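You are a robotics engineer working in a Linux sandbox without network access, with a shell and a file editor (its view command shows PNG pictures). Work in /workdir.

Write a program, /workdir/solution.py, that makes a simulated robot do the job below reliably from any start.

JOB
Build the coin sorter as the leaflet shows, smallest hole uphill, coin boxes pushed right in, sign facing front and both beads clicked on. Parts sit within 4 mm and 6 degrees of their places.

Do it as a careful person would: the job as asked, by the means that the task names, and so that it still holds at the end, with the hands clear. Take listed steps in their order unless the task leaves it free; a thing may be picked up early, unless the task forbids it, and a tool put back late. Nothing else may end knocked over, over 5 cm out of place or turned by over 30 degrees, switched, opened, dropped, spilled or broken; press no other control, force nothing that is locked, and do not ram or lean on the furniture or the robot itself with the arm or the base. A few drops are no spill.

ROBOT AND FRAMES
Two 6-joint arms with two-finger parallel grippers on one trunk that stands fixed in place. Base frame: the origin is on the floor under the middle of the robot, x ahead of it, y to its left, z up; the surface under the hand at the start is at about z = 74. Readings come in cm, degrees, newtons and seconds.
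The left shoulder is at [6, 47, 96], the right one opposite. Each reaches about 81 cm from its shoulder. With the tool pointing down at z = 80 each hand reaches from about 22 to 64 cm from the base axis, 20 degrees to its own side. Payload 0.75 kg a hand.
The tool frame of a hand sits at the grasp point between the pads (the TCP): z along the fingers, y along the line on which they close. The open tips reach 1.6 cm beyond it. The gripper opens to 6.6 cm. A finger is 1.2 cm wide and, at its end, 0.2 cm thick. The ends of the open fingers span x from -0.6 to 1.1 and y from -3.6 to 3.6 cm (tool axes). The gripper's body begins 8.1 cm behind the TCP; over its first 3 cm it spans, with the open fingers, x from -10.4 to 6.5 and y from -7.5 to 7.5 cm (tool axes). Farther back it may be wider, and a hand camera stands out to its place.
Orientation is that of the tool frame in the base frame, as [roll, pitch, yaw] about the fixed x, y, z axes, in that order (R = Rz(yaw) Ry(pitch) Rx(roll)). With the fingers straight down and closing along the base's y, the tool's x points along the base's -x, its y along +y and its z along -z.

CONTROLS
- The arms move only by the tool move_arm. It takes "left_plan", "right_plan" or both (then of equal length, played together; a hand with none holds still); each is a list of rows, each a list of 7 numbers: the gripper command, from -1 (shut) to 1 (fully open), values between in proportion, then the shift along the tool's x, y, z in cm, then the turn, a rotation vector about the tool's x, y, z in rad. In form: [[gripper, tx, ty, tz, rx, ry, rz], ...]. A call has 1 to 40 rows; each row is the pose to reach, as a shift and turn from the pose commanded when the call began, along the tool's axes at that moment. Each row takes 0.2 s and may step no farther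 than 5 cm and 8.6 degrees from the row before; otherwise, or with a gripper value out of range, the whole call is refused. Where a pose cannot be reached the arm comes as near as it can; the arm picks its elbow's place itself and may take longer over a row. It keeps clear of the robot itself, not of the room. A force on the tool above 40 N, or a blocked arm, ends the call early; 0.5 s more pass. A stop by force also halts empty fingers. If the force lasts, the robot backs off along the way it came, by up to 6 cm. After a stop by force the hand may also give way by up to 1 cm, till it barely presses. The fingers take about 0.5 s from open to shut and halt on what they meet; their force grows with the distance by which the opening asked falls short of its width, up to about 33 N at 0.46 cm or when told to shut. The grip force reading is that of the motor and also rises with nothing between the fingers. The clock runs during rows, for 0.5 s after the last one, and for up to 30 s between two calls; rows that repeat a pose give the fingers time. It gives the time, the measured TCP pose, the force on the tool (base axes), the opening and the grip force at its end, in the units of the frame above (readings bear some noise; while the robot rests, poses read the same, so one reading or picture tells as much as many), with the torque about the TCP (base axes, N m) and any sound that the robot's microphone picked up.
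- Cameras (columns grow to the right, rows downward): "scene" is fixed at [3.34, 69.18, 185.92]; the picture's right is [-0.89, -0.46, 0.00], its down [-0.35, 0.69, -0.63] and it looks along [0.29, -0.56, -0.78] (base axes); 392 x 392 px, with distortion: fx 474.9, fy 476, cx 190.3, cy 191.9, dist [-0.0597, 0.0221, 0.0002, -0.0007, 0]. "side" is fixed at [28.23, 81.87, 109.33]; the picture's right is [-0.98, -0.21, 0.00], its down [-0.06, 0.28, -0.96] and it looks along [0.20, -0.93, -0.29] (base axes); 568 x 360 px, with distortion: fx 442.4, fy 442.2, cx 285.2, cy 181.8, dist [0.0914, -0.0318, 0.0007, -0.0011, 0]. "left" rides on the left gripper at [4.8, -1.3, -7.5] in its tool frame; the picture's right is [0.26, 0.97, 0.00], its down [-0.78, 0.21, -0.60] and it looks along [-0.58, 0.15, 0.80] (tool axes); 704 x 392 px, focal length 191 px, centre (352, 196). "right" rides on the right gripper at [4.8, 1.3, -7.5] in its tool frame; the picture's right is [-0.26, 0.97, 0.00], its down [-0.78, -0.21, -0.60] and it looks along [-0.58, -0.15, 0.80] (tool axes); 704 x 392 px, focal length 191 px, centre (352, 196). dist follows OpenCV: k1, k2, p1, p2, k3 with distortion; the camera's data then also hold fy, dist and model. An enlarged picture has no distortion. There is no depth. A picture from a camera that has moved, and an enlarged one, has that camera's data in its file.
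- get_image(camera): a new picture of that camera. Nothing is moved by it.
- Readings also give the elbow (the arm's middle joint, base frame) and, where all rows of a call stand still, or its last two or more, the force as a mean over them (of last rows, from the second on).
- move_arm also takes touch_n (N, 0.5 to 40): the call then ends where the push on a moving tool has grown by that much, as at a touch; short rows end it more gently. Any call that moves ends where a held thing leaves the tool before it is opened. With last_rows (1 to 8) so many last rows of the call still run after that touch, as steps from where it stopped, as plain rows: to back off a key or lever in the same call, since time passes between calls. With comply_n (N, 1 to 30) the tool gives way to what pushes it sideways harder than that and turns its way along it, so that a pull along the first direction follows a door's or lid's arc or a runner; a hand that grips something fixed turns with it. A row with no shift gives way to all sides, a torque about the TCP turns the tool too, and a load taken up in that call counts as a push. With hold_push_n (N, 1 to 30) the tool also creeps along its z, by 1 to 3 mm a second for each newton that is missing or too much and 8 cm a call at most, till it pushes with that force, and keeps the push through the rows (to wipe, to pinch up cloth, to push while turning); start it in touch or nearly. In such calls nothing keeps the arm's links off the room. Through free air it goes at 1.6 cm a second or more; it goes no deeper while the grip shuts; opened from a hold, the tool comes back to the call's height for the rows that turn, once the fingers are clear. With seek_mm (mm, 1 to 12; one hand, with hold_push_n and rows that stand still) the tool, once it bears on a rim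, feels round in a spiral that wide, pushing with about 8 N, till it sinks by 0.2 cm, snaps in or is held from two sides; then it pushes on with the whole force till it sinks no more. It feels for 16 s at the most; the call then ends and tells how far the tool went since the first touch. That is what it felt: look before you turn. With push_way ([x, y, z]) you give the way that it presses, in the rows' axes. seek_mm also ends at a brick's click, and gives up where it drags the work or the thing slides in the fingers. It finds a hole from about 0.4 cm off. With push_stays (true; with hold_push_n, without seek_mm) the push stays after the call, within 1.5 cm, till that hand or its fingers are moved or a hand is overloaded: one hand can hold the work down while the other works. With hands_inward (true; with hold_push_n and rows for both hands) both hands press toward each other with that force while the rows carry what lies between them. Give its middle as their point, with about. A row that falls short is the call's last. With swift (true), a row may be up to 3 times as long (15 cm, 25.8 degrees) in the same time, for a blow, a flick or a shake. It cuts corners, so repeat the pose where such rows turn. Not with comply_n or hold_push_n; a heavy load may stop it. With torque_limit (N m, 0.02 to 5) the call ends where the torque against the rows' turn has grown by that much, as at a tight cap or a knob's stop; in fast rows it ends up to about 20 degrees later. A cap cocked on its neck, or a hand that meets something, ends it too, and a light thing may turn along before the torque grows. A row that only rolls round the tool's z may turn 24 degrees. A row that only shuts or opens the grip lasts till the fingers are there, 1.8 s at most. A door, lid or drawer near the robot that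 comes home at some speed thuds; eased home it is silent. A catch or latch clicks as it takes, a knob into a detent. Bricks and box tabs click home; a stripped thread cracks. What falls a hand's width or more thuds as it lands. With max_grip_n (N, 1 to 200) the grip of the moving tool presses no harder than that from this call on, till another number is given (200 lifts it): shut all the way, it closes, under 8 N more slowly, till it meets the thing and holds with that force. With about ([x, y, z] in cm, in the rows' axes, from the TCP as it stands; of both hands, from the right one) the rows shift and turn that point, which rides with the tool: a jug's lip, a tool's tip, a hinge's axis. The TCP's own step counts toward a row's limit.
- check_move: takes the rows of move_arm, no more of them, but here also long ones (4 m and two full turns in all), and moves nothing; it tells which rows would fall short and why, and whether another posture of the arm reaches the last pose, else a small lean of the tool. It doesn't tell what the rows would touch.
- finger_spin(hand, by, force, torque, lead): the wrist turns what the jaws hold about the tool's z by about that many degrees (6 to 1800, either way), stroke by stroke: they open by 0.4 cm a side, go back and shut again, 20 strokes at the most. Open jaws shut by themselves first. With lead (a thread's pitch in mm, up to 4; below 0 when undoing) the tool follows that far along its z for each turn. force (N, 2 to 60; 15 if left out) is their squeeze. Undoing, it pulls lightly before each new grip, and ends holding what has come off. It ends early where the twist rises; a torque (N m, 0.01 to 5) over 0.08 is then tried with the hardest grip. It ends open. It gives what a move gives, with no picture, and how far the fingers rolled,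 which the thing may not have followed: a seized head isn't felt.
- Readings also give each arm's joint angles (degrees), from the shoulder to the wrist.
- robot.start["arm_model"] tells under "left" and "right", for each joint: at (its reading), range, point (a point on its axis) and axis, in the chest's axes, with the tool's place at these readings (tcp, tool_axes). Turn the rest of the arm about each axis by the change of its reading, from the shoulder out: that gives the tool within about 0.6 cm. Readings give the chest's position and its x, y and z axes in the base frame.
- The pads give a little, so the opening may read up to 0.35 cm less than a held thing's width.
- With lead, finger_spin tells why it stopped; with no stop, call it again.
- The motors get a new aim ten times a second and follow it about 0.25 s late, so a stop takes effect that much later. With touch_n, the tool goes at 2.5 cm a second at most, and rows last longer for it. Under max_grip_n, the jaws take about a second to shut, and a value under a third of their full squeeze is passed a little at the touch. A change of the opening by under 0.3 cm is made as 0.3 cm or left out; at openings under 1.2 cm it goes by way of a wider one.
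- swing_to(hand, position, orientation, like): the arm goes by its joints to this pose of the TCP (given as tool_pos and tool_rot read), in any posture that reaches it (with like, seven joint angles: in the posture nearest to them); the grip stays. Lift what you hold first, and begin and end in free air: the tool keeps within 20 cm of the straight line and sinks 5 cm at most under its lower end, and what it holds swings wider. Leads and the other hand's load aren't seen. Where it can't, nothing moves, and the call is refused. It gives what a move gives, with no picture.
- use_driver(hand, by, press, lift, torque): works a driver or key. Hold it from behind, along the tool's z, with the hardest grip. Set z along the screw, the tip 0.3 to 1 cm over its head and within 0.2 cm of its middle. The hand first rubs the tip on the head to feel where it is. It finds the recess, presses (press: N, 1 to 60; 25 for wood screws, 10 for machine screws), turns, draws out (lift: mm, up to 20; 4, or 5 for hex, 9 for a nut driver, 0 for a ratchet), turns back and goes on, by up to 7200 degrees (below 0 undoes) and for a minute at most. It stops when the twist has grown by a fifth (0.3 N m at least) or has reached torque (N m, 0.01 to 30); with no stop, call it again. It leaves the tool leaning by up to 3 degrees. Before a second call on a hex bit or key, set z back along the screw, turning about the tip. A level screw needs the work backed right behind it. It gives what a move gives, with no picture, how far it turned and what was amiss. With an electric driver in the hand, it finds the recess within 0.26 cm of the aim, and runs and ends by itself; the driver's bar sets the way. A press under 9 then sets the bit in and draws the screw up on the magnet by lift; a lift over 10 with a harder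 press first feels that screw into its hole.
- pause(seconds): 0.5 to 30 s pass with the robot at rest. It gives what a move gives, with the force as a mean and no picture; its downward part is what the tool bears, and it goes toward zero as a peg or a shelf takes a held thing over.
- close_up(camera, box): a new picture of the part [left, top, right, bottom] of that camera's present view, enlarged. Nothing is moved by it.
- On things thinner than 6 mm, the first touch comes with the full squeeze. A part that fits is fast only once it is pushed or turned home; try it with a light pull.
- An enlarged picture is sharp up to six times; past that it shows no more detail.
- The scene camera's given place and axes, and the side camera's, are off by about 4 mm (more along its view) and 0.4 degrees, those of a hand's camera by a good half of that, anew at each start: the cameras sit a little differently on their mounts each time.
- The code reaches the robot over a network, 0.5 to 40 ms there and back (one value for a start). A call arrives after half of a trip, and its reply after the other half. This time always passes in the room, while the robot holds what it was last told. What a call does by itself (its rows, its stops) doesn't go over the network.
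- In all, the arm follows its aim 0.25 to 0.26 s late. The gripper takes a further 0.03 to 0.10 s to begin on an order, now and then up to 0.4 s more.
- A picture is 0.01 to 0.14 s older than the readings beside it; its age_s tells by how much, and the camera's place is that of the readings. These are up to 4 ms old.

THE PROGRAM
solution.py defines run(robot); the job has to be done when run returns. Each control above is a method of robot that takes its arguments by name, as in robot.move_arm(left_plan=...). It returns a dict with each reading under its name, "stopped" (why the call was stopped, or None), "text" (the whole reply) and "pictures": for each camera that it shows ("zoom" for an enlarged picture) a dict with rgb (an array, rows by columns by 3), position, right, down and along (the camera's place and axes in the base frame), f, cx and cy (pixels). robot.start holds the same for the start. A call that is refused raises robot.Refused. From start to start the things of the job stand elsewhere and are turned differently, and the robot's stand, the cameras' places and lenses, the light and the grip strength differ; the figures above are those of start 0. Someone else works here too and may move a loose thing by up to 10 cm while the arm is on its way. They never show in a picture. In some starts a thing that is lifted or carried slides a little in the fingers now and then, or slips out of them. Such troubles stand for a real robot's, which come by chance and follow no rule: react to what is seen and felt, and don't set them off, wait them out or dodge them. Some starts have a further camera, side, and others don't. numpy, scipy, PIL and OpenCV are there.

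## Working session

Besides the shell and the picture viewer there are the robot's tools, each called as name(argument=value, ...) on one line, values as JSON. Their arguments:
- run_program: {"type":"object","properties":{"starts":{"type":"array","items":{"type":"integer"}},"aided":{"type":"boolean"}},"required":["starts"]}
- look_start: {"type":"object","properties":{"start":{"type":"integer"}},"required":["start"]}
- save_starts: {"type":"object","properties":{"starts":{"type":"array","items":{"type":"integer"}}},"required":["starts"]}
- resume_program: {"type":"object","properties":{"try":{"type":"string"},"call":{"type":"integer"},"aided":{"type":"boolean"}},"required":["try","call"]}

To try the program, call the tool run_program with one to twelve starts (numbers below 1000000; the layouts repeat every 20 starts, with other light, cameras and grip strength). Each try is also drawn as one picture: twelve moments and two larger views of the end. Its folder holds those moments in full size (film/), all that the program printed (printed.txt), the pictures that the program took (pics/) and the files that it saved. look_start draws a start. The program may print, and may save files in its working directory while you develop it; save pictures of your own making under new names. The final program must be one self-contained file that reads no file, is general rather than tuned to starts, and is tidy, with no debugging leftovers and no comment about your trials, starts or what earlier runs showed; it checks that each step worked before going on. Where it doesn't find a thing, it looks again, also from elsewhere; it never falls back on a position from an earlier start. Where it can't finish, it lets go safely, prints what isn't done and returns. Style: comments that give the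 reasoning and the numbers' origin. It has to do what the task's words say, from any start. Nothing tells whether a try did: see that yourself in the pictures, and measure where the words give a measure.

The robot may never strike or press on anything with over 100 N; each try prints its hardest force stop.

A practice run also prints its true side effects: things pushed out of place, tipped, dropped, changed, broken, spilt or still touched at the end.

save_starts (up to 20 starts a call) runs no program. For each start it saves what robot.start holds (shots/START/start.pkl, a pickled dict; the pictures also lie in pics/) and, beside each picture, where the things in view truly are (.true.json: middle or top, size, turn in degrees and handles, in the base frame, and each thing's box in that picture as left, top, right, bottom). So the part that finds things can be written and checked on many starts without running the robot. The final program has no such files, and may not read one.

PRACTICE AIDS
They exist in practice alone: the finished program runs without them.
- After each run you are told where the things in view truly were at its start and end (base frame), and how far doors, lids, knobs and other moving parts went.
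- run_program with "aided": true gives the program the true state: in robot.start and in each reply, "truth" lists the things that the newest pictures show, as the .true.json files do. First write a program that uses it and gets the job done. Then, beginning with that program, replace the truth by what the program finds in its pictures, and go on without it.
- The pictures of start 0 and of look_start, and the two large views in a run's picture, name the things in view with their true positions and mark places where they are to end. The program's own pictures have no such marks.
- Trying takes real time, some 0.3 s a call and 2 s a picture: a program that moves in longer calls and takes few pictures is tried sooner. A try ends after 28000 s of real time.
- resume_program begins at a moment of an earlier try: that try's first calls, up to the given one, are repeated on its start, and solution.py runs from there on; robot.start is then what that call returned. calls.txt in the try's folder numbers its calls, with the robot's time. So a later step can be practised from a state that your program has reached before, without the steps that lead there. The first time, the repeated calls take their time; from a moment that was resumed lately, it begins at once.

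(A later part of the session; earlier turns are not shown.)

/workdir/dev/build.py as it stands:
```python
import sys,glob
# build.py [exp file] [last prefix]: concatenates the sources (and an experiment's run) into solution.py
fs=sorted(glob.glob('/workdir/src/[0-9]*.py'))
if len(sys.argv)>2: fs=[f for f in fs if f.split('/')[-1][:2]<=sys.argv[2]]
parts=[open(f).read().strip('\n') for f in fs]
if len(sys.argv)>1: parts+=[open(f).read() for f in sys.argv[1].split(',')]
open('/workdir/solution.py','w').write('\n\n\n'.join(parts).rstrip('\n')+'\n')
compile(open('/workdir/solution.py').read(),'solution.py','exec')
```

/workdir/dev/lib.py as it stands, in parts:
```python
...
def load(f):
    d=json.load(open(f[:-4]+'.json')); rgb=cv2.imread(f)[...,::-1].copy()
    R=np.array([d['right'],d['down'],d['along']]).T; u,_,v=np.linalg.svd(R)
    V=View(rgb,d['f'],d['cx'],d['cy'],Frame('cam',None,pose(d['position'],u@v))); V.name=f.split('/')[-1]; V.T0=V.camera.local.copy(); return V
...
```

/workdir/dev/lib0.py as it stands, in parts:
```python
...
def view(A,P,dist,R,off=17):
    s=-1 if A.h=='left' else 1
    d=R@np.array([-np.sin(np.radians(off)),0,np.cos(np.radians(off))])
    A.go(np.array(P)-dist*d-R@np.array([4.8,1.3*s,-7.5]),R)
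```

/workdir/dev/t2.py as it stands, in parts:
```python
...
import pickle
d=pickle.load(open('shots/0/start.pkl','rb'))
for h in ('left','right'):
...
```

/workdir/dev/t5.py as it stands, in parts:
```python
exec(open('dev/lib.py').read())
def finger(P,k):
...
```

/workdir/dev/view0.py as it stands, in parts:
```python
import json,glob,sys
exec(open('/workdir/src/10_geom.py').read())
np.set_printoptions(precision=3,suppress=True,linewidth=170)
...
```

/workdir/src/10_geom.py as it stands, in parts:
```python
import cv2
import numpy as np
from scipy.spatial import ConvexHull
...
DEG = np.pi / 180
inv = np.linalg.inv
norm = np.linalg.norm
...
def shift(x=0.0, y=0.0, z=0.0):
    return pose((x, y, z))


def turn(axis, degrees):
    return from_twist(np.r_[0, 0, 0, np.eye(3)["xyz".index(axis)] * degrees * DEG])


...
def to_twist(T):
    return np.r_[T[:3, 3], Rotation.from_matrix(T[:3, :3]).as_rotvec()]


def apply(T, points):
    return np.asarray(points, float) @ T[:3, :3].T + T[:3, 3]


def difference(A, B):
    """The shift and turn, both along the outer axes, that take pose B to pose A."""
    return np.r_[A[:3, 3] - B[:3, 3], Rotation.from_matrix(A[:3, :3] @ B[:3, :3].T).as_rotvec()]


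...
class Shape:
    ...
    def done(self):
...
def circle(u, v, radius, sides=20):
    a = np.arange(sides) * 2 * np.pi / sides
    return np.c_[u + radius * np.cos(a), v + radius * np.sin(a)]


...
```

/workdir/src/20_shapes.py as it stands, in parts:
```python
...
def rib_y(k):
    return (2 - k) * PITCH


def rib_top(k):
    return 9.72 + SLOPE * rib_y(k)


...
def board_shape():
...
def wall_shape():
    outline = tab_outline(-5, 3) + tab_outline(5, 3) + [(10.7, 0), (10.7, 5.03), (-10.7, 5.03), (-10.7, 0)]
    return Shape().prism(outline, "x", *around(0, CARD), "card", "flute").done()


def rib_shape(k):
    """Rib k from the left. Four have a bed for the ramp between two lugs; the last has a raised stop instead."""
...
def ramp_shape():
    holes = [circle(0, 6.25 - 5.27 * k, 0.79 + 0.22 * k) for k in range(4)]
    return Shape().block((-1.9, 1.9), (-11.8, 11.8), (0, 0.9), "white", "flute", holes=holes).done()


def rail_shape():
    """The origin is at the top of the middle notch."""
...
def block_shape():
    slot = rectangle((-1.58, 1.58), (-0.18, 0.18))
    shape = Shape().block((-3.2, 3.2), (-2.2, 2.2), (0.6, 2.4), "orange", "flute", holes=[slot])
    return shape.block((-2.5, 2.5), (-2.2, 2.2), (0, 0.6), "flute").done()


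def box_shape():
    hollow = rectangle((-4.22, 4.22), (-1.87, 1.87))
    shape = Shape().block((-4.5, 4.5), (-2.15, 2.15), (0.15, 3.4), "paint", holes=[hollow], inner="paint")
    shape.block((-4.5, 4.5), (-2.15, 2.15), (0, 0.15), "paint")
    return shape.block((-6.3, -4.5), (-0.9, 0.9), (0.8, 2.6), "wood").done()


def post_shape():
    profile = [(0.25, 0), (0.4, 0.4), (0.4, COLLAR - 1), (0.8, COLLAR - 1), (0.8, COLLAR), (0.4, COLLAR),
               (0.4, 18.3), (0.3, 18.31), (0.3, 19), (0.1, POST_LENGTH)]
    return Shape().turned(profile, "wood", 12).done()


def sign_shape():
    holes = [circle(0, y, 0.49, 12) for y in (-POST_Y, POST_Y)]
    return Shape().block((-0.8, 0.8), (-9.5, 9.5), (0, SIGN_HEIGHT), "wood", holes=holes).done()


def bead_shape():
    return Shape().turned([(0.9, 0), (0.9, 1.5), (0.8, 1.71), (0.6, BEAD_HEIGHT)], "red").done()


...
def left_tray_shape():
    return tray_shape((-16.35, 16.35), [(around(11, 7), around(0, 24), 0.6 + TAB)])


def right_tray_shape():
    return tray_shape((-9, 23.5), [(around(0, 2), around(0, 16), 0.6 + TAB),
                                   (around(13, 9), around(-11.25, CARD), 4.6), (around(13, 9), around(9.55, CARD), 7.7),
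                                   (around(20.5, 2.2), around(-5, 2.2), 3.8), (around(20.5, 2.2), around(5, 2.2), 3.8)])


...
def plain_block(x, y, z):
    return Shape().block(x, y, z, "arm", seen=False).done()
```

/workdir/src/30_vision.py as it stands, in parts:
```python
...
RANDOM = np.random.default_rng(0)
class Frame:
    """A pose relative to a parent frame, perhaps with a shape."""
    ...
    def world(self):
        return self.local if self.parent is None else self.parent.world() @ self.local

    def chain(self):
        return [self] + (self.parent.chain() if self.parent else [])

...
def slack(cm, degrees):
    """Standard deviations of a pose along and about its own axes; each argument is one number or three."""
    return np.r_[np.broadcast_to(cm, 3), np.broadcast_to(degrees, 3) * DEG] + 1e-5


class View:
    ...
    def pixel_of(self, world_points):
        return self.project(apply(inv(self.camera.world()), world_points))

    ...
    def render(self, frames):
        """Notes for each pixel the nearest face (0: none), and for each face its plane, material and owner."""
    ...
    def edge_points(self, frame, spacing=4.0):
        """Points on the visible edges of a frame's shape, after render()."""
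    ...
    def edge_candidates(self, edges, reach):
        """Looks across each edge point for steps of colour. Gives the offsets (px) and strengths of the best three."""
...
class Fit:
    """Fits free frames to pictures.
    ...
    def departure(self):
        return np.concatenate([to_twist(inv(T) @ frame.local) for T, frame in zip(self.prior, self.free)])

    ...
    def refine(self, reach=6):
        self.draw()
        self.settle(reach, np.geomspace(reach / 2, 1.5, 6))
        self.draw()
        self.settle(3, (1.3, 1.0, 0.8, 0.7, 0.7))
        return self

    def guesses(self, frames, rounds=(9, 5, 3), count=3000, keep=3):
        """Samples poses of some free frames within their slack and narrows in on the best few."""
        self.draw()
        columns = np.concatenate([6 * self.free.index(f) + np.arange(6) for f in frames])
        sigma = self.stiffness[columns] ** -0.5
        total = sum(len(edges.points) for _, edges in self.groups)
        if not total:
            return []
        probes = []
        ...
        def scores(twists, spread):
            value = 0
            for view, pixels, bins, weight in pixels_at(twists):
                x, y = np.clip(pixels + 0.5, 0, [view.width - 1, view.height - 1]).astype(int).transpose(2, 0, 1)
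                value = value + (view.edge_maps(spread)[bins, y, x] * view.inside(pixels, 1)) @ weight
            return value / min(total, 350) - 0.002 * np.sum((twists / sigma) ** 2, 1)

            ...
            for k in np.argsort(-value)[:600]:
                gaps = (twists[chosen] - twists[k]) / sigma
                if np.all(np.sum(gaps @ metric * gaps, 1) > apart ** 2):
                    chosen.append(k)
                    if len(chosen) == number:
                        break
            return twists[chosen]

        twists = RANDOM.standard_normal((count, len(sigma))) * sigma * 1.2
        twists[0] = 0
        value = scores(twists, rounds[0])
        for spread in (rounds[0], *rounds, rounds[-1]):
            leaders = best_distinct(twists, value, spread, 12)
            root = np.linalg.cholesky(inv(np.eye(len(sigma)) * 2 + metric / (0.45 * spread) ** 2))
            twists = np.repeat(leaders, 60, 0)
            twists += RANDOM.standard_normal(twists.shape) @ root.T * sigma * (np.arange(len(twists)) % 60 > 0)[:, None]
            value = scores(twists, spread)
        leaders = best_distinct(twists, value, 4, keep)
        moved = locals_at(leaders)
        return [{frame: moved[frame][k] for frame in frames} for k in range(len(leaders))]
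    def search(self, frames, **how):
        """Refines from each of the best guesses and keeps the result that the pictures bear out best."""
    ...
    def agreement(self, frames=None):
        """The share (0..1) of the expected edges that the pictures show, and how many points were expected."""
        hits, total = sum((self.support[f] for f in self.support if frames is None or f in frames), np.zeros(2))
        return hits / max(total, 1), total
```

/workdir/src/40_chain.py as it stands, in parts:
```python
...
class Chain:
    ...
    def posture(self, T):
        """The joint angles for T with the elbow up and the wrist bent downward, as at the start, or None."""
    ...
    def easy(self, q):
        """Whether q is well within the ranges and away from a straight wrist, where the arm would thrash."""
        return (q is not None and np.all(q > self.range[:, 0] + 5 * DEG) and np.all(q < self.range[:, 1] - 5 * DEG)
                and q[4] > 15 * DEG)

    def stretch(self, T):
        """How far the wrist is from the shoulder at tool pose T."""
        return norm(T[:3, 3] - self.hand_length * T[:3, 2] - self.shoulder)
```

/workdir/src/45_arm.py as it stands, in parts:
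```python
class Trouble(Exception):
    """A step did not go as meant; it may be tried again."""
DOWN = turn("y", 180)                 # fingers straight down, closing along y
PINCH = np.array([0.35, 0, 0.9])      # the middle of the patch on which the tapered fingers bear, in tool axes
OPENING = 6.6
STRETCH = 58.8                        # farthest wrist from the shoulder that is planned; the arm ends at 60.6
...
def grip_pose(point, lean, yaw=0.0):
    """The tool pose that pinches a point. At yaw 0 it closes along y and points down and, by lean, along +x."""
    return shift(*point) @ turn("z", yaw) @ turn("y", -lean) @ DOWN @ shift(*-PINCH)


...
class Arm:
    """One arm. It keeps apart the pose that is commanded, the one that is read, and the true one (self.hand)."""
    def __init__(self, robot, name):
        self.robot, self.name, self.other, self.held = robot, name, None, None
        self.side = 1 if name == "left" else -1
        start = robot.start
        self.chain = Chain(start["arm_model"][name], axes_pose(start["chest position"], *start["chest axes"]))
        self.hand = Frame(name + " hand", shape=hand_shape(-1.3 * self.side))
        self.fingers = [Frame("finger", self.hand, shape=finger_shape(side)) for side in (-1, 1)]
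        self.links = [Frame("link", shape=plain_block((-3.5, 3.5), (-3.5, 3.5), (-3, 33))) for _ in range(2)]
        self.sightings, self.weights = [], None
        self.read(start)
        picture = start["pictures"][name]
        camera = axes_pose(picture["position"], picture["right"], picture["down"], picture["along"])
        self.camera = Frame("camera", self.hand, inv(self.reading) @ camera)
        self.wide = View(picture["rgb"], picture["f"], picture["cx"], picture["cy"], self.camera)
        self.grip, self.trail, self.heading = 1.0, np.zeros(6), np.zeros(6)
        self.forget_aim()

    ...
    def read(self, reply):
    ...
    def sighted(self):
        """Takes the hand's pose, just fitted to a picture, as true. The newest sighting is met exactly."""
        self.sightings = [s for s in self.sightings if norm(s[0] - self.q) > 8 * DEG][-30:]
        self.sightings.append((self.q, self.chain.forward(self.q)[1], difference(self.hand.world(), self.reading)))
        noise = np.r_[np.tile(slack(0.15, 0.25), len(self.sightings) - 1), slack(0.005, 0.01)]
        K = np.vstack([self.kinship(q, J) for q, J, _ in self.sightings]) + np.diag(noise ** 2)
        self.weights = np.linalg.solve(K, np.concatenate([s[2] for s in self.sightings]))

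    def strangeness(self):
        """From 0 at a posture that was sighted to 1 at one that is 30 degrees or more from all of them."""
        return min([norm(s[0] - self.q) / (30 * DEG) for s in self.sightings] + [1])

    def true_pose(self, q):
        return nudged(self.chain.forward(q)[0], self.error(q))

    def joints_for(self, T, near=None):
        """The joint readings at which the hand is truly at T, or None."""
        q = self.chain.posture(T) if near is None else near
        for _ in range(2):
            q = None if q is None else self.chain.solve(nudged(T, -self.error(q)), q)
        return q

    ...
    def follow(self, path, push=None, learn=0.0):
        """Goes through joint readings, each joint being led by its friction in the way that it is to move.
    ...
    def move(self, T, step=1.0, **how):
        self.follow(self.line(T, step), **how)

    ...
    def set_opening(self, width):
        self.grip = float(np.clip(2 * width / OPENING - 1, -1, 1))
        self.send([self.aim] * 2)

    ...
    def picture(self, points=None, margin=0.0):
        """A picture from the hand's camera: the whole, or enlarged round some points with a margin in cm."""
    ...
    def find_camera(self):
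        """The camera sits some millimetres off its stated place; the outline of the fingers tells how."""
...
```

```bash
cd /workdir && python3 - <<'E'
s=open('src/30_vision.py').read()
s=s.replace('''    def guesses(self, frames, rounds=(9, 5, 3), count=3000, keep=3):''','''    def guesses(self, frames, count=2500, keep=3):''')
s=s.replace('''        twists = RANDOM.standard_normal((count, len(sigma))) * sigma * 1.2
        twists[0] = 0
        value = scores(twists, rounds[0])
        for spread in (rounds[0], *rounds, rounds[-1]):''','''        # The farther the picture may be off, the more blurred are the edges that the first samples are scored on.
        off = np.sqrt(np.trace(metric))
        rounds = (21, 11, 5) if off > 35 else (11, 5, 3) if off > 12 else (5, 3)
        twists = RANDOM.standard_normal((count, len(sigma))) * sigma * 1.2
        twists[0] = 0
        value = scores(twists, rounds[0])
        for spread in (rounds[0], *rounds, rounds[-1]):''')
open('src/30_vision.py','w').write(s)
s=open('src/10_geom.py').read()
s=s.replace("import cv2\n","import itertools\nfrom dataclasses import dataclass\n\nimport cv2\n",1)
open('src/10_geom.py','w').write(s)
s=open('src/45_arm.py').read()
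s=s.replace('''        self.links =''','''        self.pads = Frame("pads", self.hand, shift(*PINCH))   # what is held hangs on this frame
        self.links =''')
open('src/45_arm.py','w').write(s)
E
cat > src/48_kit.py <<'E'
# --------------------------------------------------------------------------------------
# How each part is handled.
# --------------------------------------------------------------------------------------

ROUND = tuple(range(0, 360, 15))


@dataclass
class Handling:
    width: float                # between the fingers
    points: list                # where it may be pinched, best first
    leans: range                # how far the tool may lean from the vertical, best first
    yaw: float                  # 0: the fingers close along the part's y; 90: along its x
    turns: tuple                # turns about z that leave it the same
    lift: float                 # how far it has to rise to come clear of its holder
    engage: float               # how far from home it first meets what guides it
    tip: tuple                  # the point that meets it
    within: tuple               # how near that point has to be, along the board's x, y and z
    way: tuple = (0, 0, -1)     # the way in
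    push: float = 4.0           # newtons with which it is pressed home
    gap: float = 2.4            # how much wider than the part the fingers open


class Part(Frame):
    def __init__(self, name, tray, packed, shape, home, handling):
        super().__init__(name, tray, packed, shape)
        self.home, self.how = home, handling


def kit(left, right):
    """All parts in the leaflet's order, each where the kit packs it in the left or the right tray."""
    wall = Handling(CARD, [(0, 0, 3.4), (0, -2.5, 3.4), (0, -5, 3.4)], range(20, 55, 5), 90, (0, 180),
                    2.5, TAB, (0, 0, -TAB), (0.03, 0.12, 0.15))
    parts = [Part("stop wall", right, shift(0, 0, 0.6 + TAB), wall_shape(), shift(WALL_X, 0, 0), wall)]

    # From right to left, so that the slots that both arms reach stay free for passing ribs on.
    for k, y in ((4, 5), (3, 0), (2, -10), (1, 10), (0, -5)):
        points = [(x, 0, rib_top(k) - 2.4) for x in (0, -1.2)]
        rib = Handling(CARD, points, range(25, 60, 5), 0, (0, 180), 3.0, TAB, (0, 0, -TAB), (0.12, 0.03, 0.15))
        parts.append(Part(f"rib {k + 1}", left, shift(11, y, 0.6 + TAB), rib_shape(k), shift(0, rib_y(k), 0), rib))

    # The ramp lies on the downhill edges of the beds, and its low end is left 1 mm short of the stop.
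    ramp = Handling(3.8, [(0, 0.9, 0.45), (0, 1.5, 0.45), (0, -4.0, 0.45)], range(10, 55, 5), 90, (0,),
                    2.5, 1.1, (0, 0, 0), (0.05, 0.08, 0.15), push=2.0, gap=2.0)
    home = shift(0, 1.78, rib_top(2) - 1 + SLOPE * (1.78 + CARD / 2)) @ turn("x", TILT)
    parts.append(Part("ramp", right, shift(-5.5, 0, 1.2), ramp_shape(), home, ramp))

    points = [(0, y, 2.6 + SLOPE * y) for y in (0, -2.6, -5.2, -7.8)]
    rail = Handling(CARD, points, range(20, 60, 5), 90, (0,), 4.5, 2 * NOTCH, (0, 0, 0), (0.05, 0.08, 0.2), gap=1.8)
    for x, side in ((10.6, 1), (15.4, -1)):
        home = shift(side * RAIL_X, 0, rib_top(2) - NOTCH)
        parts.append(Part("rail", right, shift(x, -0.85, 4.62), rail_shape(), home, rail))

    block = Handling(4.4, [(0, 0, 1.3)], range(10, 50, 5), 0, (0, 180), 2.5, 0.8, (0, 0, 0), (0.05, 0.05, 0.15),
                     push=2.0, gap=1.6)
    home = shift(0, SEAT_Y, rib_top(2) - NOTCH + SEAT_Z - 0.6)
    parts.append(Part("slot block", left, shift(-11.8, 6, FLOOR) @ turn("z", 90), block_shape(), home, block))

    box = Handling(1.8, [(-5.4, 0, 1.7)], range(35, 60, 5), 0, (0,), 2.5, 9.35, (4.5, 0, 0), (0.2, 0.05, 0.1),
                   way=(1, 0, 0), push=1.0, gap=2.0)
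    for colour, bay, y in (("blue", 3, 3.4), ("green", 2, -10.2), ("yellow", 1, 10.2), ("red", 0, -3.4)):
        home = shift(WALL_X - CARD / 2 - 4.5, rib_y(bay + 0.5), 0)
        parts.append(Part(colour + " box", left, shift(-0.4, y, FLOOR), box_shape(), home, box))

    post = Handling(0.8, [(0, 0, 15.5), (0, 0, 17)], range(45, 85, 5), 0, ROUND, 4.5, 3.4, (0, 0, 0), (0.05, 0.05, 0.15))
    for side in (1, -1):
        parts.append(Part("post", right, shift(20.5, -5 * side, FLOOR), post_shape(), shift(POST_X, side * POST_Y, 0), post))

    sign = Handling(1.6, [(0, y, 2.8) for y in (0, -2, -4.5, -5.5)], range(10, 65, 5), 90, (0,),
                    2.5, POST_LENGTH - COLLAR, (0, 0, 0), (0.07, 0.07, 0.2), push=2.0)
    parts.append(Part("sign", right, shift(5, 0, FLOOR), sign_shape(), shift(POST_X, 0, COLLAR), sign))

    bead = Handling(1.8, [(0, 0, 1.1)], range(50, 10, -5), 0, ROUND, 2.5, POST_LENGTH - COLLAR - SIGN_HEIGHT,
                    (0, 0, 0), (0.04, 0.04, 0.15), push=25.0)
    for side, y in ((-1, -9), (1, -3)):
        home = shift(POST_X, side * POST_Y, COLLAR + SIGN_HEIGHT)
        parts.append(Part("bead", left, shift(-11.8, y, FLOOR), bead_shape(), home, bead))
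    return parts
E
cat > src/50_scene.py <<'E'
# --------------------------------------------------------------------------------------
# The table with all that is on it: keeping clear of it, and finding it in pictures.
# --------------------------------------------------------------------------------------


class Obstacles:
    """The boxes round some frames' shapes, for distances to points."""

    def __init__(self, frames):
        boxes = [(frame.world(), low, high) for frame in frames for low, high in frame.shape.bounds]
        self.axes = np.array([T[:3, :3] for T, _, _ in boxes])
        self.middles = np.array([apply(T, (low + high) / 2) for T, low, high in boxes])
        self.halves = np.array([(high - low) / 2 for _, low, high in boxes])

    def distances(self, points, which=slice(None)):
        beyond = np.abs((points - self.middles[which, None]) @ self.axes[which]) - self.halves[which, None]
        return norm(np.maximum(beyond, 0), axis=2) + np.minimum(beyond.max(2), 0)

    def clearance(self, points, enough=4.0):
        middle = (points.min(0) + points.max(0)) / 2
        near = self.distances(middle[None])[:, 0] < norm(points - middle, axis=1).max() + enough
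        return min(self.distances(points, near).min(), enough) if near.any() else enough


def finger_skin(arm, opening):
    return np.vstack([f.shape.skin + [0, side * opening / 2, 0] for f, side in zip(arm.fingers, (-1, 1))])


def watching_pose(target, azimuth, elevation, distance, ahead):
    """The tool pose whose camera sees a target in the given direction, 'ahead' degrees ahead of the fingers' axis."""
    way = apply(turn("z", azimuth) @ turn("y", elevation), (1, 0, 0))
    return shift(*(target - distance * way)) @ turn("z", azimuth) @ turn("y", elevation + ahead - 90) @ DOWN @ shift(
        -4.8, 0, 7.5)


class Scene:
    def __init__(self, robot):
        self.left, self.right = self.arms = Arm(robot, "left"), Arm(robot, "right")
        self.left.other, self.right.other = self.right, self.left
        # Until they are found, the trays and the board are put in the middle of the part of the table where each
        # is searched for: ahead of the left arm, of the robot's middle and of the right arm.
        self.left_tray = Frame("left tray", None, shift(47, 20, TABLE), left_tray_shape())
        self.right_tray = Frame("right tray", None, shift(40, -40, TABLE), right_tray_shape())
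        self.board = Frame("board", None, shift(50, -10, TABLE + BOARD), board_shape())
        self.parts = kit(self.left_tray, self.right_tray)
        # The robot's own stand, and the back of the table from 5 cm behind the left tray, where the leaflet leans.
        self.room = [Frame("table", None, None, plain_block((18, 120), (-120, 120), (0, TABLE))),
                     Frame("stand", None, None, plain_block((-30, 18), (-70, 70), (79.5, 83.3))),
                     Frame("back", self.left_tray, None, plain_block((21.5, 60), (-50, 20), (0, 30)))]

    def things(self):
        return [self.left_tray, self.right_tray, self.board, *self.parts]

    def on(self, support):
        return [thing for thing in self.things() if support in thing.chain()]

    # ---- moving among things

    def obstacles(self, arm, but=None, other_arm=True):
        frames = [thing for thing in self.things() if thing is not but and arm.hand not in thing.chain()]
        other = [arm.other.hand, *arm.other.fingers, *arm.other.links] if other_arm else []
        return Obstacles(frames + self.room + other)

    def travel(self, arm, goal):
        """Takes the hand, with what it holds, to a true pose: up and back as far as need be, across, and down."""
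        end = arm.joints_for(goal)
        if not arm.chain.easy(end):
            raise Trouble(f"the {arm.name} arm cannot reach")
        obstacles, start = self.obstacles(arm), arm.hand.world()
        skins = [arm.hand.shape.skin, finger_skin(arm, arm.opening)]
        if arm.held:
            skins.append(apply(inv(start) @ arm.held.world(), arm.held.shape.skin))
        skin = np.vstack(skins)
        ends = [(apply(T, skin), obstacles.clearance(apply(T, skin))) for T in (start, goal)]

        def length(a, b):
            return 45 * norm((a - b)[:3]) + 20 * norm((a - b)[3:])   # about the hand's way in cm

        def shortfall(a, b):
            """3 cm of room are wanted, except near the ends, where there may not be so much."""
            worst = 0
            for q in np.linspace(a, b, int(length(a, b) / 2.5) + 2):
                points = apply(arm.true_pose(q), skin)
                wanted = min([3.0] + [room - 0.3 + 0.2 * norm(points - at, axis=1).max() for at, room in ends])
                worst = max(worst, wanted - obstacles.clearance(points))
            return worst

        def waypoints(T, q):
            inward = np.r_[(arm.chain.shoulder - T[:3, 3])[:2], 0]
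            found = [(q, 0)]
            for up, back in ((4, 0), (9, 0), (3, 8), (9, 6), (15, 3), (15, 12), (21, 8), (21, 18)):
                above = shift(*(back * inward / norm(inward) + [0, 0, up])) @ T
                via = arm.joints_for(above, q) if arm.chain.stretch(above) < STRETCH else None
                if arm.chain.easy(via):
                    found.append((via, shortfall(q, via)))
            return found

        best = shortfall(arm.q, end), [end]
        if best[0] > 0:
            routes = itertools.product(waypoints(start, arm.q), waypoints(goal, end))
            for (a, bad_a), (b, bad_b) in sorted(routes, key=lambda r: length(arm.q, r[0][0]) + length(
                    r[0][0], r[1][0]) + length(r[1][0], end)):
                if max(bad_a, bad_b) < best[0]:
                    best = min(best, (max(bad_a, bad_b, shortfall(a, b)), [a, b, end]), key=lambda found: found[0])
        if best[0] > 2:
            raise Trouble(f"the {arm.name} arm finds no free way")
        # Each leg starts and ends slowly, since the arm follows a quarter of a second late and would cut corners.
        path = []
        for a, b in zip([arm.q] + best[1], best[1]):
            if length(a, b) > 0:
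                count = int(length(a, b) / 2.6) + 3
                path += [a + (b - a) * (1 - np.cos(np.pi * k / count)) / 2 for k in range(1, count + 1)]
        arm.follow(path or [end], learn=0.8)

    def watch(self, arm, target, azimuths, elevations, distance, ahead, keep_off=None):
        """Sends a hand to the first pose with a view of the target that it can take with room to spare."""
        obstacles = self.obstacles(arm)
        skin = np.vstack([arm.hand.shape.skin, finger_skin(arm, OPENING)])
        for elevation, azimuth in itertools.product(elevations, azimuths):
            T = watching_pose(target, azimuth, elevation, distance, ahead)
            points = apply(T, skin)
            if (arm.chain.stretch(T) < STRETCH - 2 and obstacles.clearance(points) >= 4
                    and (keep_off is None or keep_off.clearance(points, 7) >= 7) and arm.chain.easy(arm.joints_for(T))):
                if norm(difference(T, arm.hand.world()) / slack(2, 5)) > 1:
                    self.travel(arm, T)
                if not arm.held and arm.grip < 1:
                    arm.set_opening(OPENING)
                return True
        return False

    # ---- looking

    def sight(self, arm, counted, points=None, margin=0.0):
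        """A new picture, with all that may hide things in it and the things whose edges count."""
        drawn = self.things() + arm.fingers + [arm.other.hand, *arm.other.fingers, *arm.other.links]
        return arm.picture(points, margin), drawn, counted

    def bearing(self, arm, support, points, margin):
        """Finds a hand's true pose from a picture of a tray or the board with what stands on it."""
        strange = arm.strangeness()
        sight = self.sight(arm, self.on(support), points, margin + 2 * strange)
        before = arm.hand.local.copy()
        fit = Fit([sight], {arm.hand: slack(0.3 + 0.6 * strange, 0.6 + 1.8 * strange)})
        if strange > 0.15 or fit.refine().agreement()[0] < 0.7:
            arm.hand.local = before.copy()
            fit.search([arm.hand])
        share, total = fit.agreement()
        self.report("bearing", fit)
        if share < 0.5 or total < 60:
            arm.hand.local = before
            return None
        return sight

    def report(self, what, fit):
        pass

    def find_support(self, arm, support, spread):
        """Searches the table for a tray or the board, from one side after another."""
        believed = support.local.copy()
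        middle = apply(support.world(), support.shape.middle)
        outward = np.arctan2(*(middle - arm.chain.shoulder)[1::-1]) / DEG
        for azimuth, elevation, distance in ((outward / 2, 58, 36), (outward, 50, 42), (0, 68, 40), (outward / 2, 45, 34)):
            if not self.watch(arm, middle, (azimuth, azimuth * 0.5, azimuth * 1.5), (elevation, elevation + 8), distance, 14):
                continue
            before = arm.hand.local.copy()
            drawn = self.on(support)
            sight = arm.picture(), drawn + arm.fingers, drawn
            doubt = 0.4 + 0.6 * arm.strangeness()
            fit = Fit([sight], {support: slack((spread, spread, 0), (0, 0, 5)), arm.hand: slack(0.7 * doubt, 2 * doubt)})
            share, total = fit.search([support, arm.hand], count=8000, keep=5).agreement()
            self.report("find " + support.name, fit)
            if share > 0.55 and total > 100:
                arm.sighted()
                return
            support.local, arm.hand.local = believed.copy(), before
        raise Trouble(f"the {support.name} was not found")

    def survey(self):
        for arm in self.arms:
            arm.move(shift(z=max(0, 102 - arm.hand.world()[2, 3])) @ arm.hand.world(), step=2, learn=0.8) if (
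                arm.chain.stretch(arm.hand.world()) < 52) else None
        for arm, tray in ((self.left, self.left_tray), (self.right, self.right_tray)):
            arm.find_camera()
            self.find_support(arm, tray, 7)
        self.find_support(self.right, self.board, 7)
E
cat > exp/hooks.py <<'E'
import pickle,time,os
np.set_printoptions(precision=2,suppress=True,linewidth=200)
def overlay(view,drawn,counted,text=''):
    view.render(drawn); im=view.rgb.copy()
    for fr in counted:
        e=view.edge_points(fr,6)
        if not len(e.points): continue
        px=view.pixel_of(apply(fr.world(),e.points)); pl,q=view.edge_candidates(e,3)
        hit=np.max(q*np.exp(-.5*((pl-np.sum(px*e.normal,1)[:,None])/1.2)**2),1)
        for p,h in zip(px,hit): cv2.circle(im,tuple(np.rint(p*16).astype(int)),14,(0,255,0) if h>.3 else (255,0,255),-1,cv2.LINE_AA,4)
    im=im[::-1,::-1].copy(); cv2.putText(im,text,(4,16),0,.55,(0,0,0),3); cv2.putText(im,text,(4,16),0,.55,(255,255,0)); return im
COUNT=[0]; CALLS=[0]
def tw(t): return np.array2string(np.array(t)*[1,1,1,1/DEG,1/DEG,1/DEG],precision=2,suppress_small=True,max_line_width=200).replace('  ',' ')
def _report(self,what,fit):
    d=fit.departure().reshape(-1,6)
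    print('  #%d %s %.2f/%d'%(COUNT[0],what,*fit.agreement()),*['%s%s'%(f.name[:7],tw(t)) for f,t in zip(fit.free,d)],*['%s %.2f/%d'%(f.name,*fit.agreement([f])) for f in fit.support if isinstance(f,Part) and (f in fit.free or f.parent in fit.free and f.parent.name=='pads')])
    for k,s in enumerate(fit.sights): cv2.imwrite('o%03d_%d.jpg'%(COUNT[0],k),overlay(*s,'#%d %s %.2f'%(COUNT[0],what,fit.agreement()[0]))[...,::-1],[1,85])
    COUNT[0]+=1
Scene.report=_report
E
cat > exp/e4.py <<'E'
def run(robot):
    S=Scene(robot); t=time.process_time()
    try: S.survey()
    except Trouble as e: print('TROUBLE',e)
    for f in (S.left_tray,S.right_tray,S.board): print(f.name,tw(to_twist(f.local)))
    print('rib3',S.parts[3].world()[:3,3],'cpu',time.process_time()-t)
E
cat > dev/ov.py <<'E'
import sys,glob,cv2,numpy as np
# ov.py cols scale pattern...   (pattern: RUN_START:n,n or a-b)
cols,sc=int(sys.argv[1]),float(sys.argv[2]); fs=[]
for a in sys.argv[3:]:
    run,sel=a.split(':'); r,_,st=run.partition('_')
    for d in sorted(glob.glob('/workdir/runs/%03d_start%s'%(int(r),st or '*'))):
        for t in sel.split(','):
            if t[0]=='f': fs+=sorted(glob.glob(d+'/film/*'))[int(t[1:]):][:1]; continue
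            if t[0]=='p': fs+=glob.glob(d+'/pics/%03d_*.png'%int(t[1:])); continue
            lo,_,hi=t.partition('-')
            for n in range(int(lo),int(hi or lo)+1): fs+=sorted(glob.glob(d+'/o%03d_*.jpg'%n))
ims=[cv2.imread(f) for f in fs]; ims=[cv2.resize(i[::-1,::-1] if '/pics/' in f and i.shape[1]==704 else i,None,fx=sc*392/i.shape[0],fy=sc*392/i.shape[0],interpolation=cv2.INTER_AREA if sc<1 else cv2.INTER_CUBIC) for i,f in zip(ims,fs)]
h,w=max(i.shape[0] for i in ims),max(i.shape[1] for i in ims); W=np.zeros((h*((len(ims)+cols-1)//cols),w*cols,3),'u1')
for k,i in enumerate(ims): W[h*(k//cols):h*(k//cols)+i.shape[0],w*(k%cols):w*(k%cols)+i.shape[1]]=i
cv2.imwrite('/workdir/pics/a.png',W); print(len(ims))
E
python3 dev/build.py exp/hooks.py,exp/e4.py 50
```

```text
(no output)
```

run_program(starts=[1,9])

```text
start 1: the program ran to its end; ended at 24 s after 12 calls; force stops 0; side effects: none; picture: runs/013_start1/film.png
truly, at the start (base frame, cm): stop wall middle [47.6, -36.7, 77.7], turned -93.0 degrees; upright rib middle [66.0, 18.7, 81.0], turned -90.0 degrees; upright rib middle [66.0, 33.7, 80.5], turned -90.0 degrees; upright rib middle [66.0, 13.7, 80.1], turned -90.0 degrees; upright rib middle [66.0, 23.7, 79.6], turned -90.0 degrees; upright rib middle [66.0, 28.7, 79.6], turned -90.0 degrees; holed ramp middle [42.1, -36.4, 75.6], turned -93.0 degrees; side rail middle [63.0, -37.5, 80.0], turned -93.0 degrees; side rail middle [58.2, -37.3, 80.0], turned -93.0 degrees; coin slot block middle [43.2, 29.7, 75.6], turned 0.0 degrees; coin box middle [53.7, 20.3, 76.1], turned -90.0 degrees; coin box middle [53.7, 33.9, 76.1], turned -90.0 degrees; coin box middle [53.7, 13.5, 76.1], turned -90.0 degrees; coin box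 middle [53.7, 27.1, 76.1], turned -90.0 degrees; sign post middle [68.4, -32.8, 84.1], turned -93.0 degrees; sign post middle [67.8, -42.8, 84.1], turned -93.0 degrees
truly, at the end (base frame, cm): stop wall middle [47.6, -36.7, 77.7], turned -93.0 degrees; upright rib middle [66.0, 18.7, 81.0], turned -90.0 degrees; upright rib middle [66.0, 33.7, 80.5], turned -90.0 degrees; upright rib middle [66.0, 13.7, 80.1], turned -90.0 degrees; upright rib middle [66.0, 23.7, 79.6], turned -90.0 degrees; upright rib middle [66.0, 28.7, 79.6], turned -90.0 degrees; holed ramp middle [42.1, -36.4, 75.6], turned -93.0 degrees; side rail middle [63.0, -37.5, 80.0], turned -93.0 degrees; side rail middle [58.2, -37.3, 80.0], turned -93.0 degrees; coin slot block middle [43.2, 29.7, 75.6], turned 0.0 degrees; coin box middle [53.7, 20.3, 76.1], turned -90.0 degrees; coin box middle [53.7, 33.9, 76.1], turned -90.0 degrees; coin box middle [53.7, 13.5, 76.1], turned -90.0 degrees; coin box middle [53.7, 27.1, 76.1], turned -90.0 degrees; sign post middle [68.4, -32.8, 84.1], turned -93.0 degrees; sign post middle [67.8, -42.8, 84.1], turned -93.0 degrees
  #0 find left tray 0.83/557 left tr[ 7.81 3.17 -0.  0.  -0.  -2.37] left ha[-0.12 -0.06 -0.61 1.54 0.49 -0.8 ]
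  #1 find right tray 0.82/601 right t[ 7.32 3.86 -0.  -0.  -0.  -1.24] right h[ 0.04 -0.03 -0.13 -0.82 0.44 0.08]
  #2 find board 0.96/166 board[ 7.79 4.41 0.  -0.  0.  1.7 ] right h[ 0.12 -0.02 0.08 0.22 0.05 0.25]
left tray [54.81 23.17 74.  0.  -0.  -2.37]
right tray [ 47.32 -36.14 74.  -0.  -0.  -1.24]
board [57.79 -5.59 75.4 -0.  0.  1.7 ]
rib3 [65.38 12.72 75.87] cpu 3.0022676969999997

start 9: the program ran to its end; ended at 30 s after 14 calls; force stops 0; side effects: none; picture: runs/013_start9/film.png
truly, at the start (base frame, cm): stop wall middle [33.0, -45.7, 77.7], turned -90.0 degrees; upright rib middle [50.9, 8.9, 81.0], turned -88.0 degrees; upright rib middle [50.5, 23.9, 80.5], turned -88.0 degrees; upright rib middle [51.1, 3.9, 80.1], turned -88.0 degrees; upright rib middle [50.8, 13.9, 79.6], turned -88.0 degrees; upright rib middle [50.6, 18.9, 79.6], turned -88.0 degrees; holed ramp middle [27.5, -45.7, 75.6], turned -90.0 degrees; side rail middle [48.4, -45.7, 80.0], turned -90.0 degrees; side rail middle [43.6, -45.7, 80.0], turned -90.0 degrees; coin slot block middle [27.8, 19.1, 75.6], turned 2.0 degrees; coin box middle [38.6, 10.1, 76.1], turned -88.0 degrees; coin box middle [38.2, 23.7, 76.1], turned -88.0 degrees; coin box middle [38.8, 3.3, 76.1], turned -88.0 degrees; coin box middle [38.4, 16.9, 76.1], turned -88.0 degrees; sign post middle [53.5, -40.7, 84.1], turned -90.0 degrees; sign post middle [53.5, -50.7, 84.1], turned -90.0 degrees
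truly, at the end (base frame, cm): stop wall middle [33.0, -45.7, 77.7], turned -90.0 degrees; upright rib middle [50.9, 8.9, 81.0], turned -88.0 degrees; upright rib middle [50.5, 23.9, 80.5], turned -88.0 degrees; upright rib middle [51.1, 3.9, 80.1], turned -88.0 degrees; upright rib middle [50.8, 13.9, 79.6], turned -88.0 degrees; upright rib middle [50.6, 18.9, 79.6], turned -88.0 degrees; holed ramp middle [27.5, -45.7, 75.6], turned -90.0 degrees; side rail middle [48.4, -45.7, 80.0], turned -90.0 degrees; side rail middle [43.6, -45.7, 80.0], turned -90.0 degrees; coin slot block middle [27.8, 19.1, 75.6], turned 2.0 degrees; coin box middle [38.6, 10.1, 76.1], turned -88.0 degrees; coin box middle [38.2, 23.7, 76.1], turned -88.0 degrees; coin box middle [38.8, 3.3, 76.1], turned -88.0 degrees; coin box middle [38.4, 16.9, 76.1], turned -88.0 degrees; sign post middle [53.5, -40.7, 84.1], turned -90.0 degrees; sign post middle [53.5, -50.7, 84.1], turned -90.0 degrees
  #0 find left tray 0.28/590 left tr[ 1.95 -5.53 -0.  -0.  -0.  -4.9 ] left ha[-0.13 0.05 -0.49 -0.62 -0.73 -0.72]
  #1 find left tray 0.73/592 left tr[-7.36 -6.58 -0.  -0.  -0.  1.32] left ha[-0.08 0.1 -0.12 -1.54 1.24 0.7 ]
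  #2 find right tray 0.85/589 right t[-6.49 -5.81 -0.  -0.  0.  1.52] right h[-0.15 0.07 -0.22 -2.15 -0.57 0.94]
  #3 find board 0.88/321 board[-6.08 -5.68 0.  -0.  -0.  1. ] right h[-0.03 0.03 0.15 -1.1 -0.22 0.47]
left tray [39.64 13.42 74.  -0.  -0.  1.32]
right tray [ 33.51 -45.81 74.  -0.   0.   1.52]
board [ 43.92 -15.68 75.4  -0.  -0.   1. ]
rib3 [50.87  3.67 75.87] cpu 4.176796829000001
```

```bash
cd /workdir
cat > src/60_steps.py <<'E'
# --------------------------------------------------------------------------------------
# Taking a part and setting it in its place.
# --------------------------------------------------------------------------------------

BACK = 6.0    # the hand looks from this far back along its fingers before it takes hold, and after it has let go
HOVER = 2.0   # a part is first looked at this far short of what guides it


@dataclass
class Plan:
    arm: Arm
    grip: np.ndarray      # the tool's pose in the part's frame
    take_turn: float      # which of the part's like sides is taken for its front
    target: np.ndarray    # the part's pose on the board
    cost: float


class Builder(Scene):
    # ---- choosing how

    def end_cost(self, arm, part, obstacles, at, grip, away):
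        """What speaks against holding a part so at one end of its way; infinite if it cannot be done."""
        hold = at @ grip
        poses = hold, hold @ shift(z=-BACK), shift(*away) @ hold
        stretch = max(arm.chain.stretch(T) for T in poses)
        if stretch > STRETCH:
            return np.inf
        fingers = finger_skin(arm, min(part.how.width + part.how.gap, OPENING))
        between = [*poses, hold @ shift(z=-BACK / 2), shift(*away / 2) @ hold]
        finger_room = min(obstacles.clearance(apply(T, fingers)) for T in between)
        body_room = min(obstacles.clearance(apply(T, arm.hand.shape.skin)) for T in between)
        if finger_room < 0.1 or body_room < 0.6:
            return np.inf
        postures = [arm.chain.posture(T) for T in poses]
        if not all(arm.chain.easy(q) for q in postures):
            return np.inf
        bend = min(q[4] for q in postures) / DEG
        return (0.15 * max(0, stretch - 53) ** 2 + 8 * max(0, 0.6 - finger_room) + 2 * max(0, 2.2 - body_room) ** 2
                + 0.1 * max(0, 30 - bend))

    def plan(self, arm, part, source, target):
        """The best way for one arm to bring a part from a pose in the room to a pose on the board, or None."""
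        how, obstacles, best = part.how, self.obstacles(arm, but=part, other_arm=False), None
        own = Obstacles([Frame("own", shape=part.shape)])
        out = -self.board.world()[:3, :3] @ how.way * (how.engage + HOVER)
        for (i, point), (j, lean) in itertools.product(enumerate(how.points), enumerate(how.leans)):
            grip, liking = grip_pose(point, lean, how.yaw), 1.0 * i + 0.3 * j
            if best and liking >= best.cost or own.clearance(apply(grip, arm.hand.shape.skin)) < 0.5:
                continue
            take = min((self.end_cost(arm, part, obstacles, source @ turn("z", t), grip, np.array([0, 0, how.lift])), t)
                       for t in how.turns)
            if take[0] < np.inf:
                put = min((self.end_cost(arm, part, obstacles, self.board.world() @ target @ turn("z", t), grip, out), t)
                          for t in how.turns)
                if liking + take[0] + put[0] < (best.cost if best else np.inf):
                    best = Plan(arm, grip, take[1], target @ turn("z", put[1]), liking + take[0] + put[0])
        return best

    def rests(self, part):
        """Places on the board where one arm may leave a part for the other."""
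        if part.name.startswith("rib"):
            places = [shift(0, rib_y(k), 0) for k in range(3)]
        elif part.name.endswith("box"):
            places = [shift(-1.5, rib_y(bay + 0.5), 0) for bay in range(3)]
        elif part.name == "bead":
            places = [shift(0, SEAT_Y, rib_top(2) - NOTCH + SEAT_Z + 1.8)]
        else:
            places = []
        alike = [other for other in self.on(self.board) if other is not part and other.name[:3] == "rib" == part.name[:3]
                 or other is not part and other.name[-3:] == "box" == part.name[-3:]]
        return [T for T in places if abs(T[1, 3] - part.home[1, 3]) > 1
                and all(abs(T[1, 3] - other.local[1, 3]) > 1 for other in alike)]

    def next_leg(self, part):
        """The plan that brings a part home, or else to a rest from which the other arm can."""
        options = [(plan.cost, plan) for plan in (self.plan(arm, part, part.world(), part.home) for arm in self.arms) if plan]
        relay = 8   # a relay is worth about as much as a very stretched arm
        if not options or min(cost for cost, _ in options) > relay:
            for rest, arm in itertools.product(self.rests(part), self.arms):
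                first = self.plan(arm, part, part.world(), rest)
                second = first and self.plan(arm.other, part, self.board.world() @ rest, part.home)
                if second:
                    options.append((first.cost + second.cost + relay, first))
        if not options:
            raise Trouble(f"no arm can bring the {part.name} to its place")
        return min(options, key=lambda option: option[0])[1]
E
cat > dev/feas.py <<'E'
exec(open('dev/lib.py').read())
class R: start=pickle.load(open('shots/0/start.pkl','rb'))
def lean_of(g): return round(np.degrees(np.arccos(-g[2,2])))
def trial(off,yoff,xb,yb):
    S=Builder(R); S.left_tray.local=shift(45+off,23.7+yoff,74); S.right_tray.local=shift(38+off,-36.5+yoff,74); S.board.local=shift(xb,yb,75.4)
    out=[]; t=time.time()
    for p in S.parts:
        s=p.name.replace(' ','')[:5]+':'
        for leg in range(3):
            try: pl=S.next_leg(p)
            except Trouble: s+='FAIL'; p.parent=S.board; p.local=p.home; break
            pt=apply(pl.grip,PINCH); s+='%s%d/%.0f(%.0f)'%(pl.arm.name[0].upper(),lean_of(pl.grip),pt[0]+pt[1],pl.cost)
            p.parent=S.board; p.local=pl.target
            if norm((pl.target-p.home)[:3,3])<.1: break
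        out.append(s)
    print(off,yoff,xb,yb,'%.0fs'%(time.time()-t),*out,flush=True)
for a in sys.argv[1:]: trial(*map(float,a.split(',')))
E
(python3 dev/feas.py 0,0,48.5,-6 0,0,44,-6 10,0,54,-6 10,0,46,-6 > /tmp/f1 &  python3 dev/feas.py -5,-10,43.5,-16 -5,0,43.5,-6 5,-5,49,-11 5,-5,44,-11 > /tmp/f2; wait); cat /tmp/f1 /tmp/f2
```

```text
0.0 0.0 48.5 -6.0 10s stopw:R35/0(2) rib5:L55/0(3)R45/0(1) rib4:L55/0(3)R45/0(1) rib3:L55/-1(8) rib2:L55/0(3) rib1:L30/0(1) ramp:R20/1(5) rail:FAIL rail:FAIL slotb:L35/0(6) blueb:FAIL green:FAIL yello:FAIL redbo:FAIL post:R45/0(2) post:R45/0(0) sign:R50/-4(6) bead:FAIL bead:FAIL
0.0 0.0 44.0 -6.0 8s stopw:R25/0(1) rib5:L30/0(3)R30/0(1) rib4:L35/0(2)R30/0(1) rib3:L55/0(5) rib2:L30/0(2) rib1:L25/0(0) ramp:R10/1(4) rail:FAIL rail:FAIL slotb:L25/0(5) blueb:FAIL green:FAIL yello:FAIL redbo:FAIL post:R45/0(0) post:R45/0(0) sign:R45/-2(3) bead:FAIL bead:FAIL
10.0 0.0 54.0 -6.0 10s stopw:R35/-5(13) rib5:L55/0(6)R55/0(3) rib4:L55/0(6)R55/0(3) rib3:L55/-1(5)R55/0(3) rib2:L45/0(7) rib1:L50/0(2) ramp:R20/-4(9) rail:FAIL rail:FAIL slotb:L45/0(7) blueb:L45/-5(2)R55/-5(6) green:L35/-5(1)R55/-5(6) yello:L50/-5(2)R55/-5(6) redbo:L55/-5(9) post:R55/0(7) post:R45/0(0) sign:FAIL bead:FAIL bead:FAIL
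10.0 0.0 46.0 -6.0 8s stopw:R35/0(1) rib5:L35/0(3)R35/0(1) rib4:L40/0(2)R35/0(1) rib3:L55/0(6) rib2:L35/0(2) rib1:L45/0(1) ramp:R15/1(4) rail:FAIL rail:FAIL slotb:L30/0(5) blueb:FAIL green:FAIL yello:FAIL redbo:FAIL post:R45/0(1) post:R45/0(0) sign:R50/-2(4) bead:FAIL bead:FAIL
-5.0 -10.0 43.5 -16.0 8s stopw:R20/0(0) rib5:L55/0(4)R25/0(0) rib4:L55/0(4)R25/0(0) rib3:R55/0(6) rib2:L55/0(4)R25/0(0) rib1:L55/0(4) ramp:R10/1(4) rail:FAIL rail:FAIL slotb:L45/0(10) blueb:FAIL green:FAIL yello:FAIL redbo:FAIL post:R45/0(0) post:R45/0(0) sign:R25/0(1) bead:FAIL bead:FAIL
-5.0 0.0 43.5 -6.0 8s stopw:R25/0(0) rib5:L55/0(3)R30/0(0) rib4:L30/0(2)R30/0(1) rib3:L55/0(5) rib2:L55/0(2) rib1:L25/0(0) ramp:R10/1(5) rail:FAIL rail:FAIL slotb:L20/0(5) blueb:FAIL green:FAIL yello:FAIL redbo:FAIL post:R45/0(0) post:R45/0(0) sign:R45/-2(3) bead:FAIL bead:FAIL
5.0 -5.0 49.0 -11.0 9s stopw:R35/0(1) rib5:L55/0(3)R50/0(2) rib4:L55/0(3)R45/0(2) rib3:L55/0(3)R45/0(2) rib2:L55/-1(8) rib1:L55/0(2) ramp:R10/1(4) rail:FAIL rail:FAIL slotb:L45/0(8) blueb:FAIL green:FAIL yello:FAIL redbo:FAIL post:R45/0(0) post:R45/0(0) sign:R50/-2(5) bead:FAIL bead:FAIL
5.0 -5.0 44.0 -11.0 8s stopw:R20/0(0) rib5:L35/0(2)R30/0(1) rib4:L40/0(2)R35/0(1) rib3:L55/0(3)R35/0(1) rib2:L55/0(5) rib1:L45/0(1) ramp:R10/1(3) rail:FAIL rail:FAIL slotb:L45/0(6) blueb:FAIL green:FAIL yello:FAIL redbo:FAIL post:R45/0(0) post:R45/0(0) sign:R35/-2(3) bead:FAIL bead:FAIL
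```

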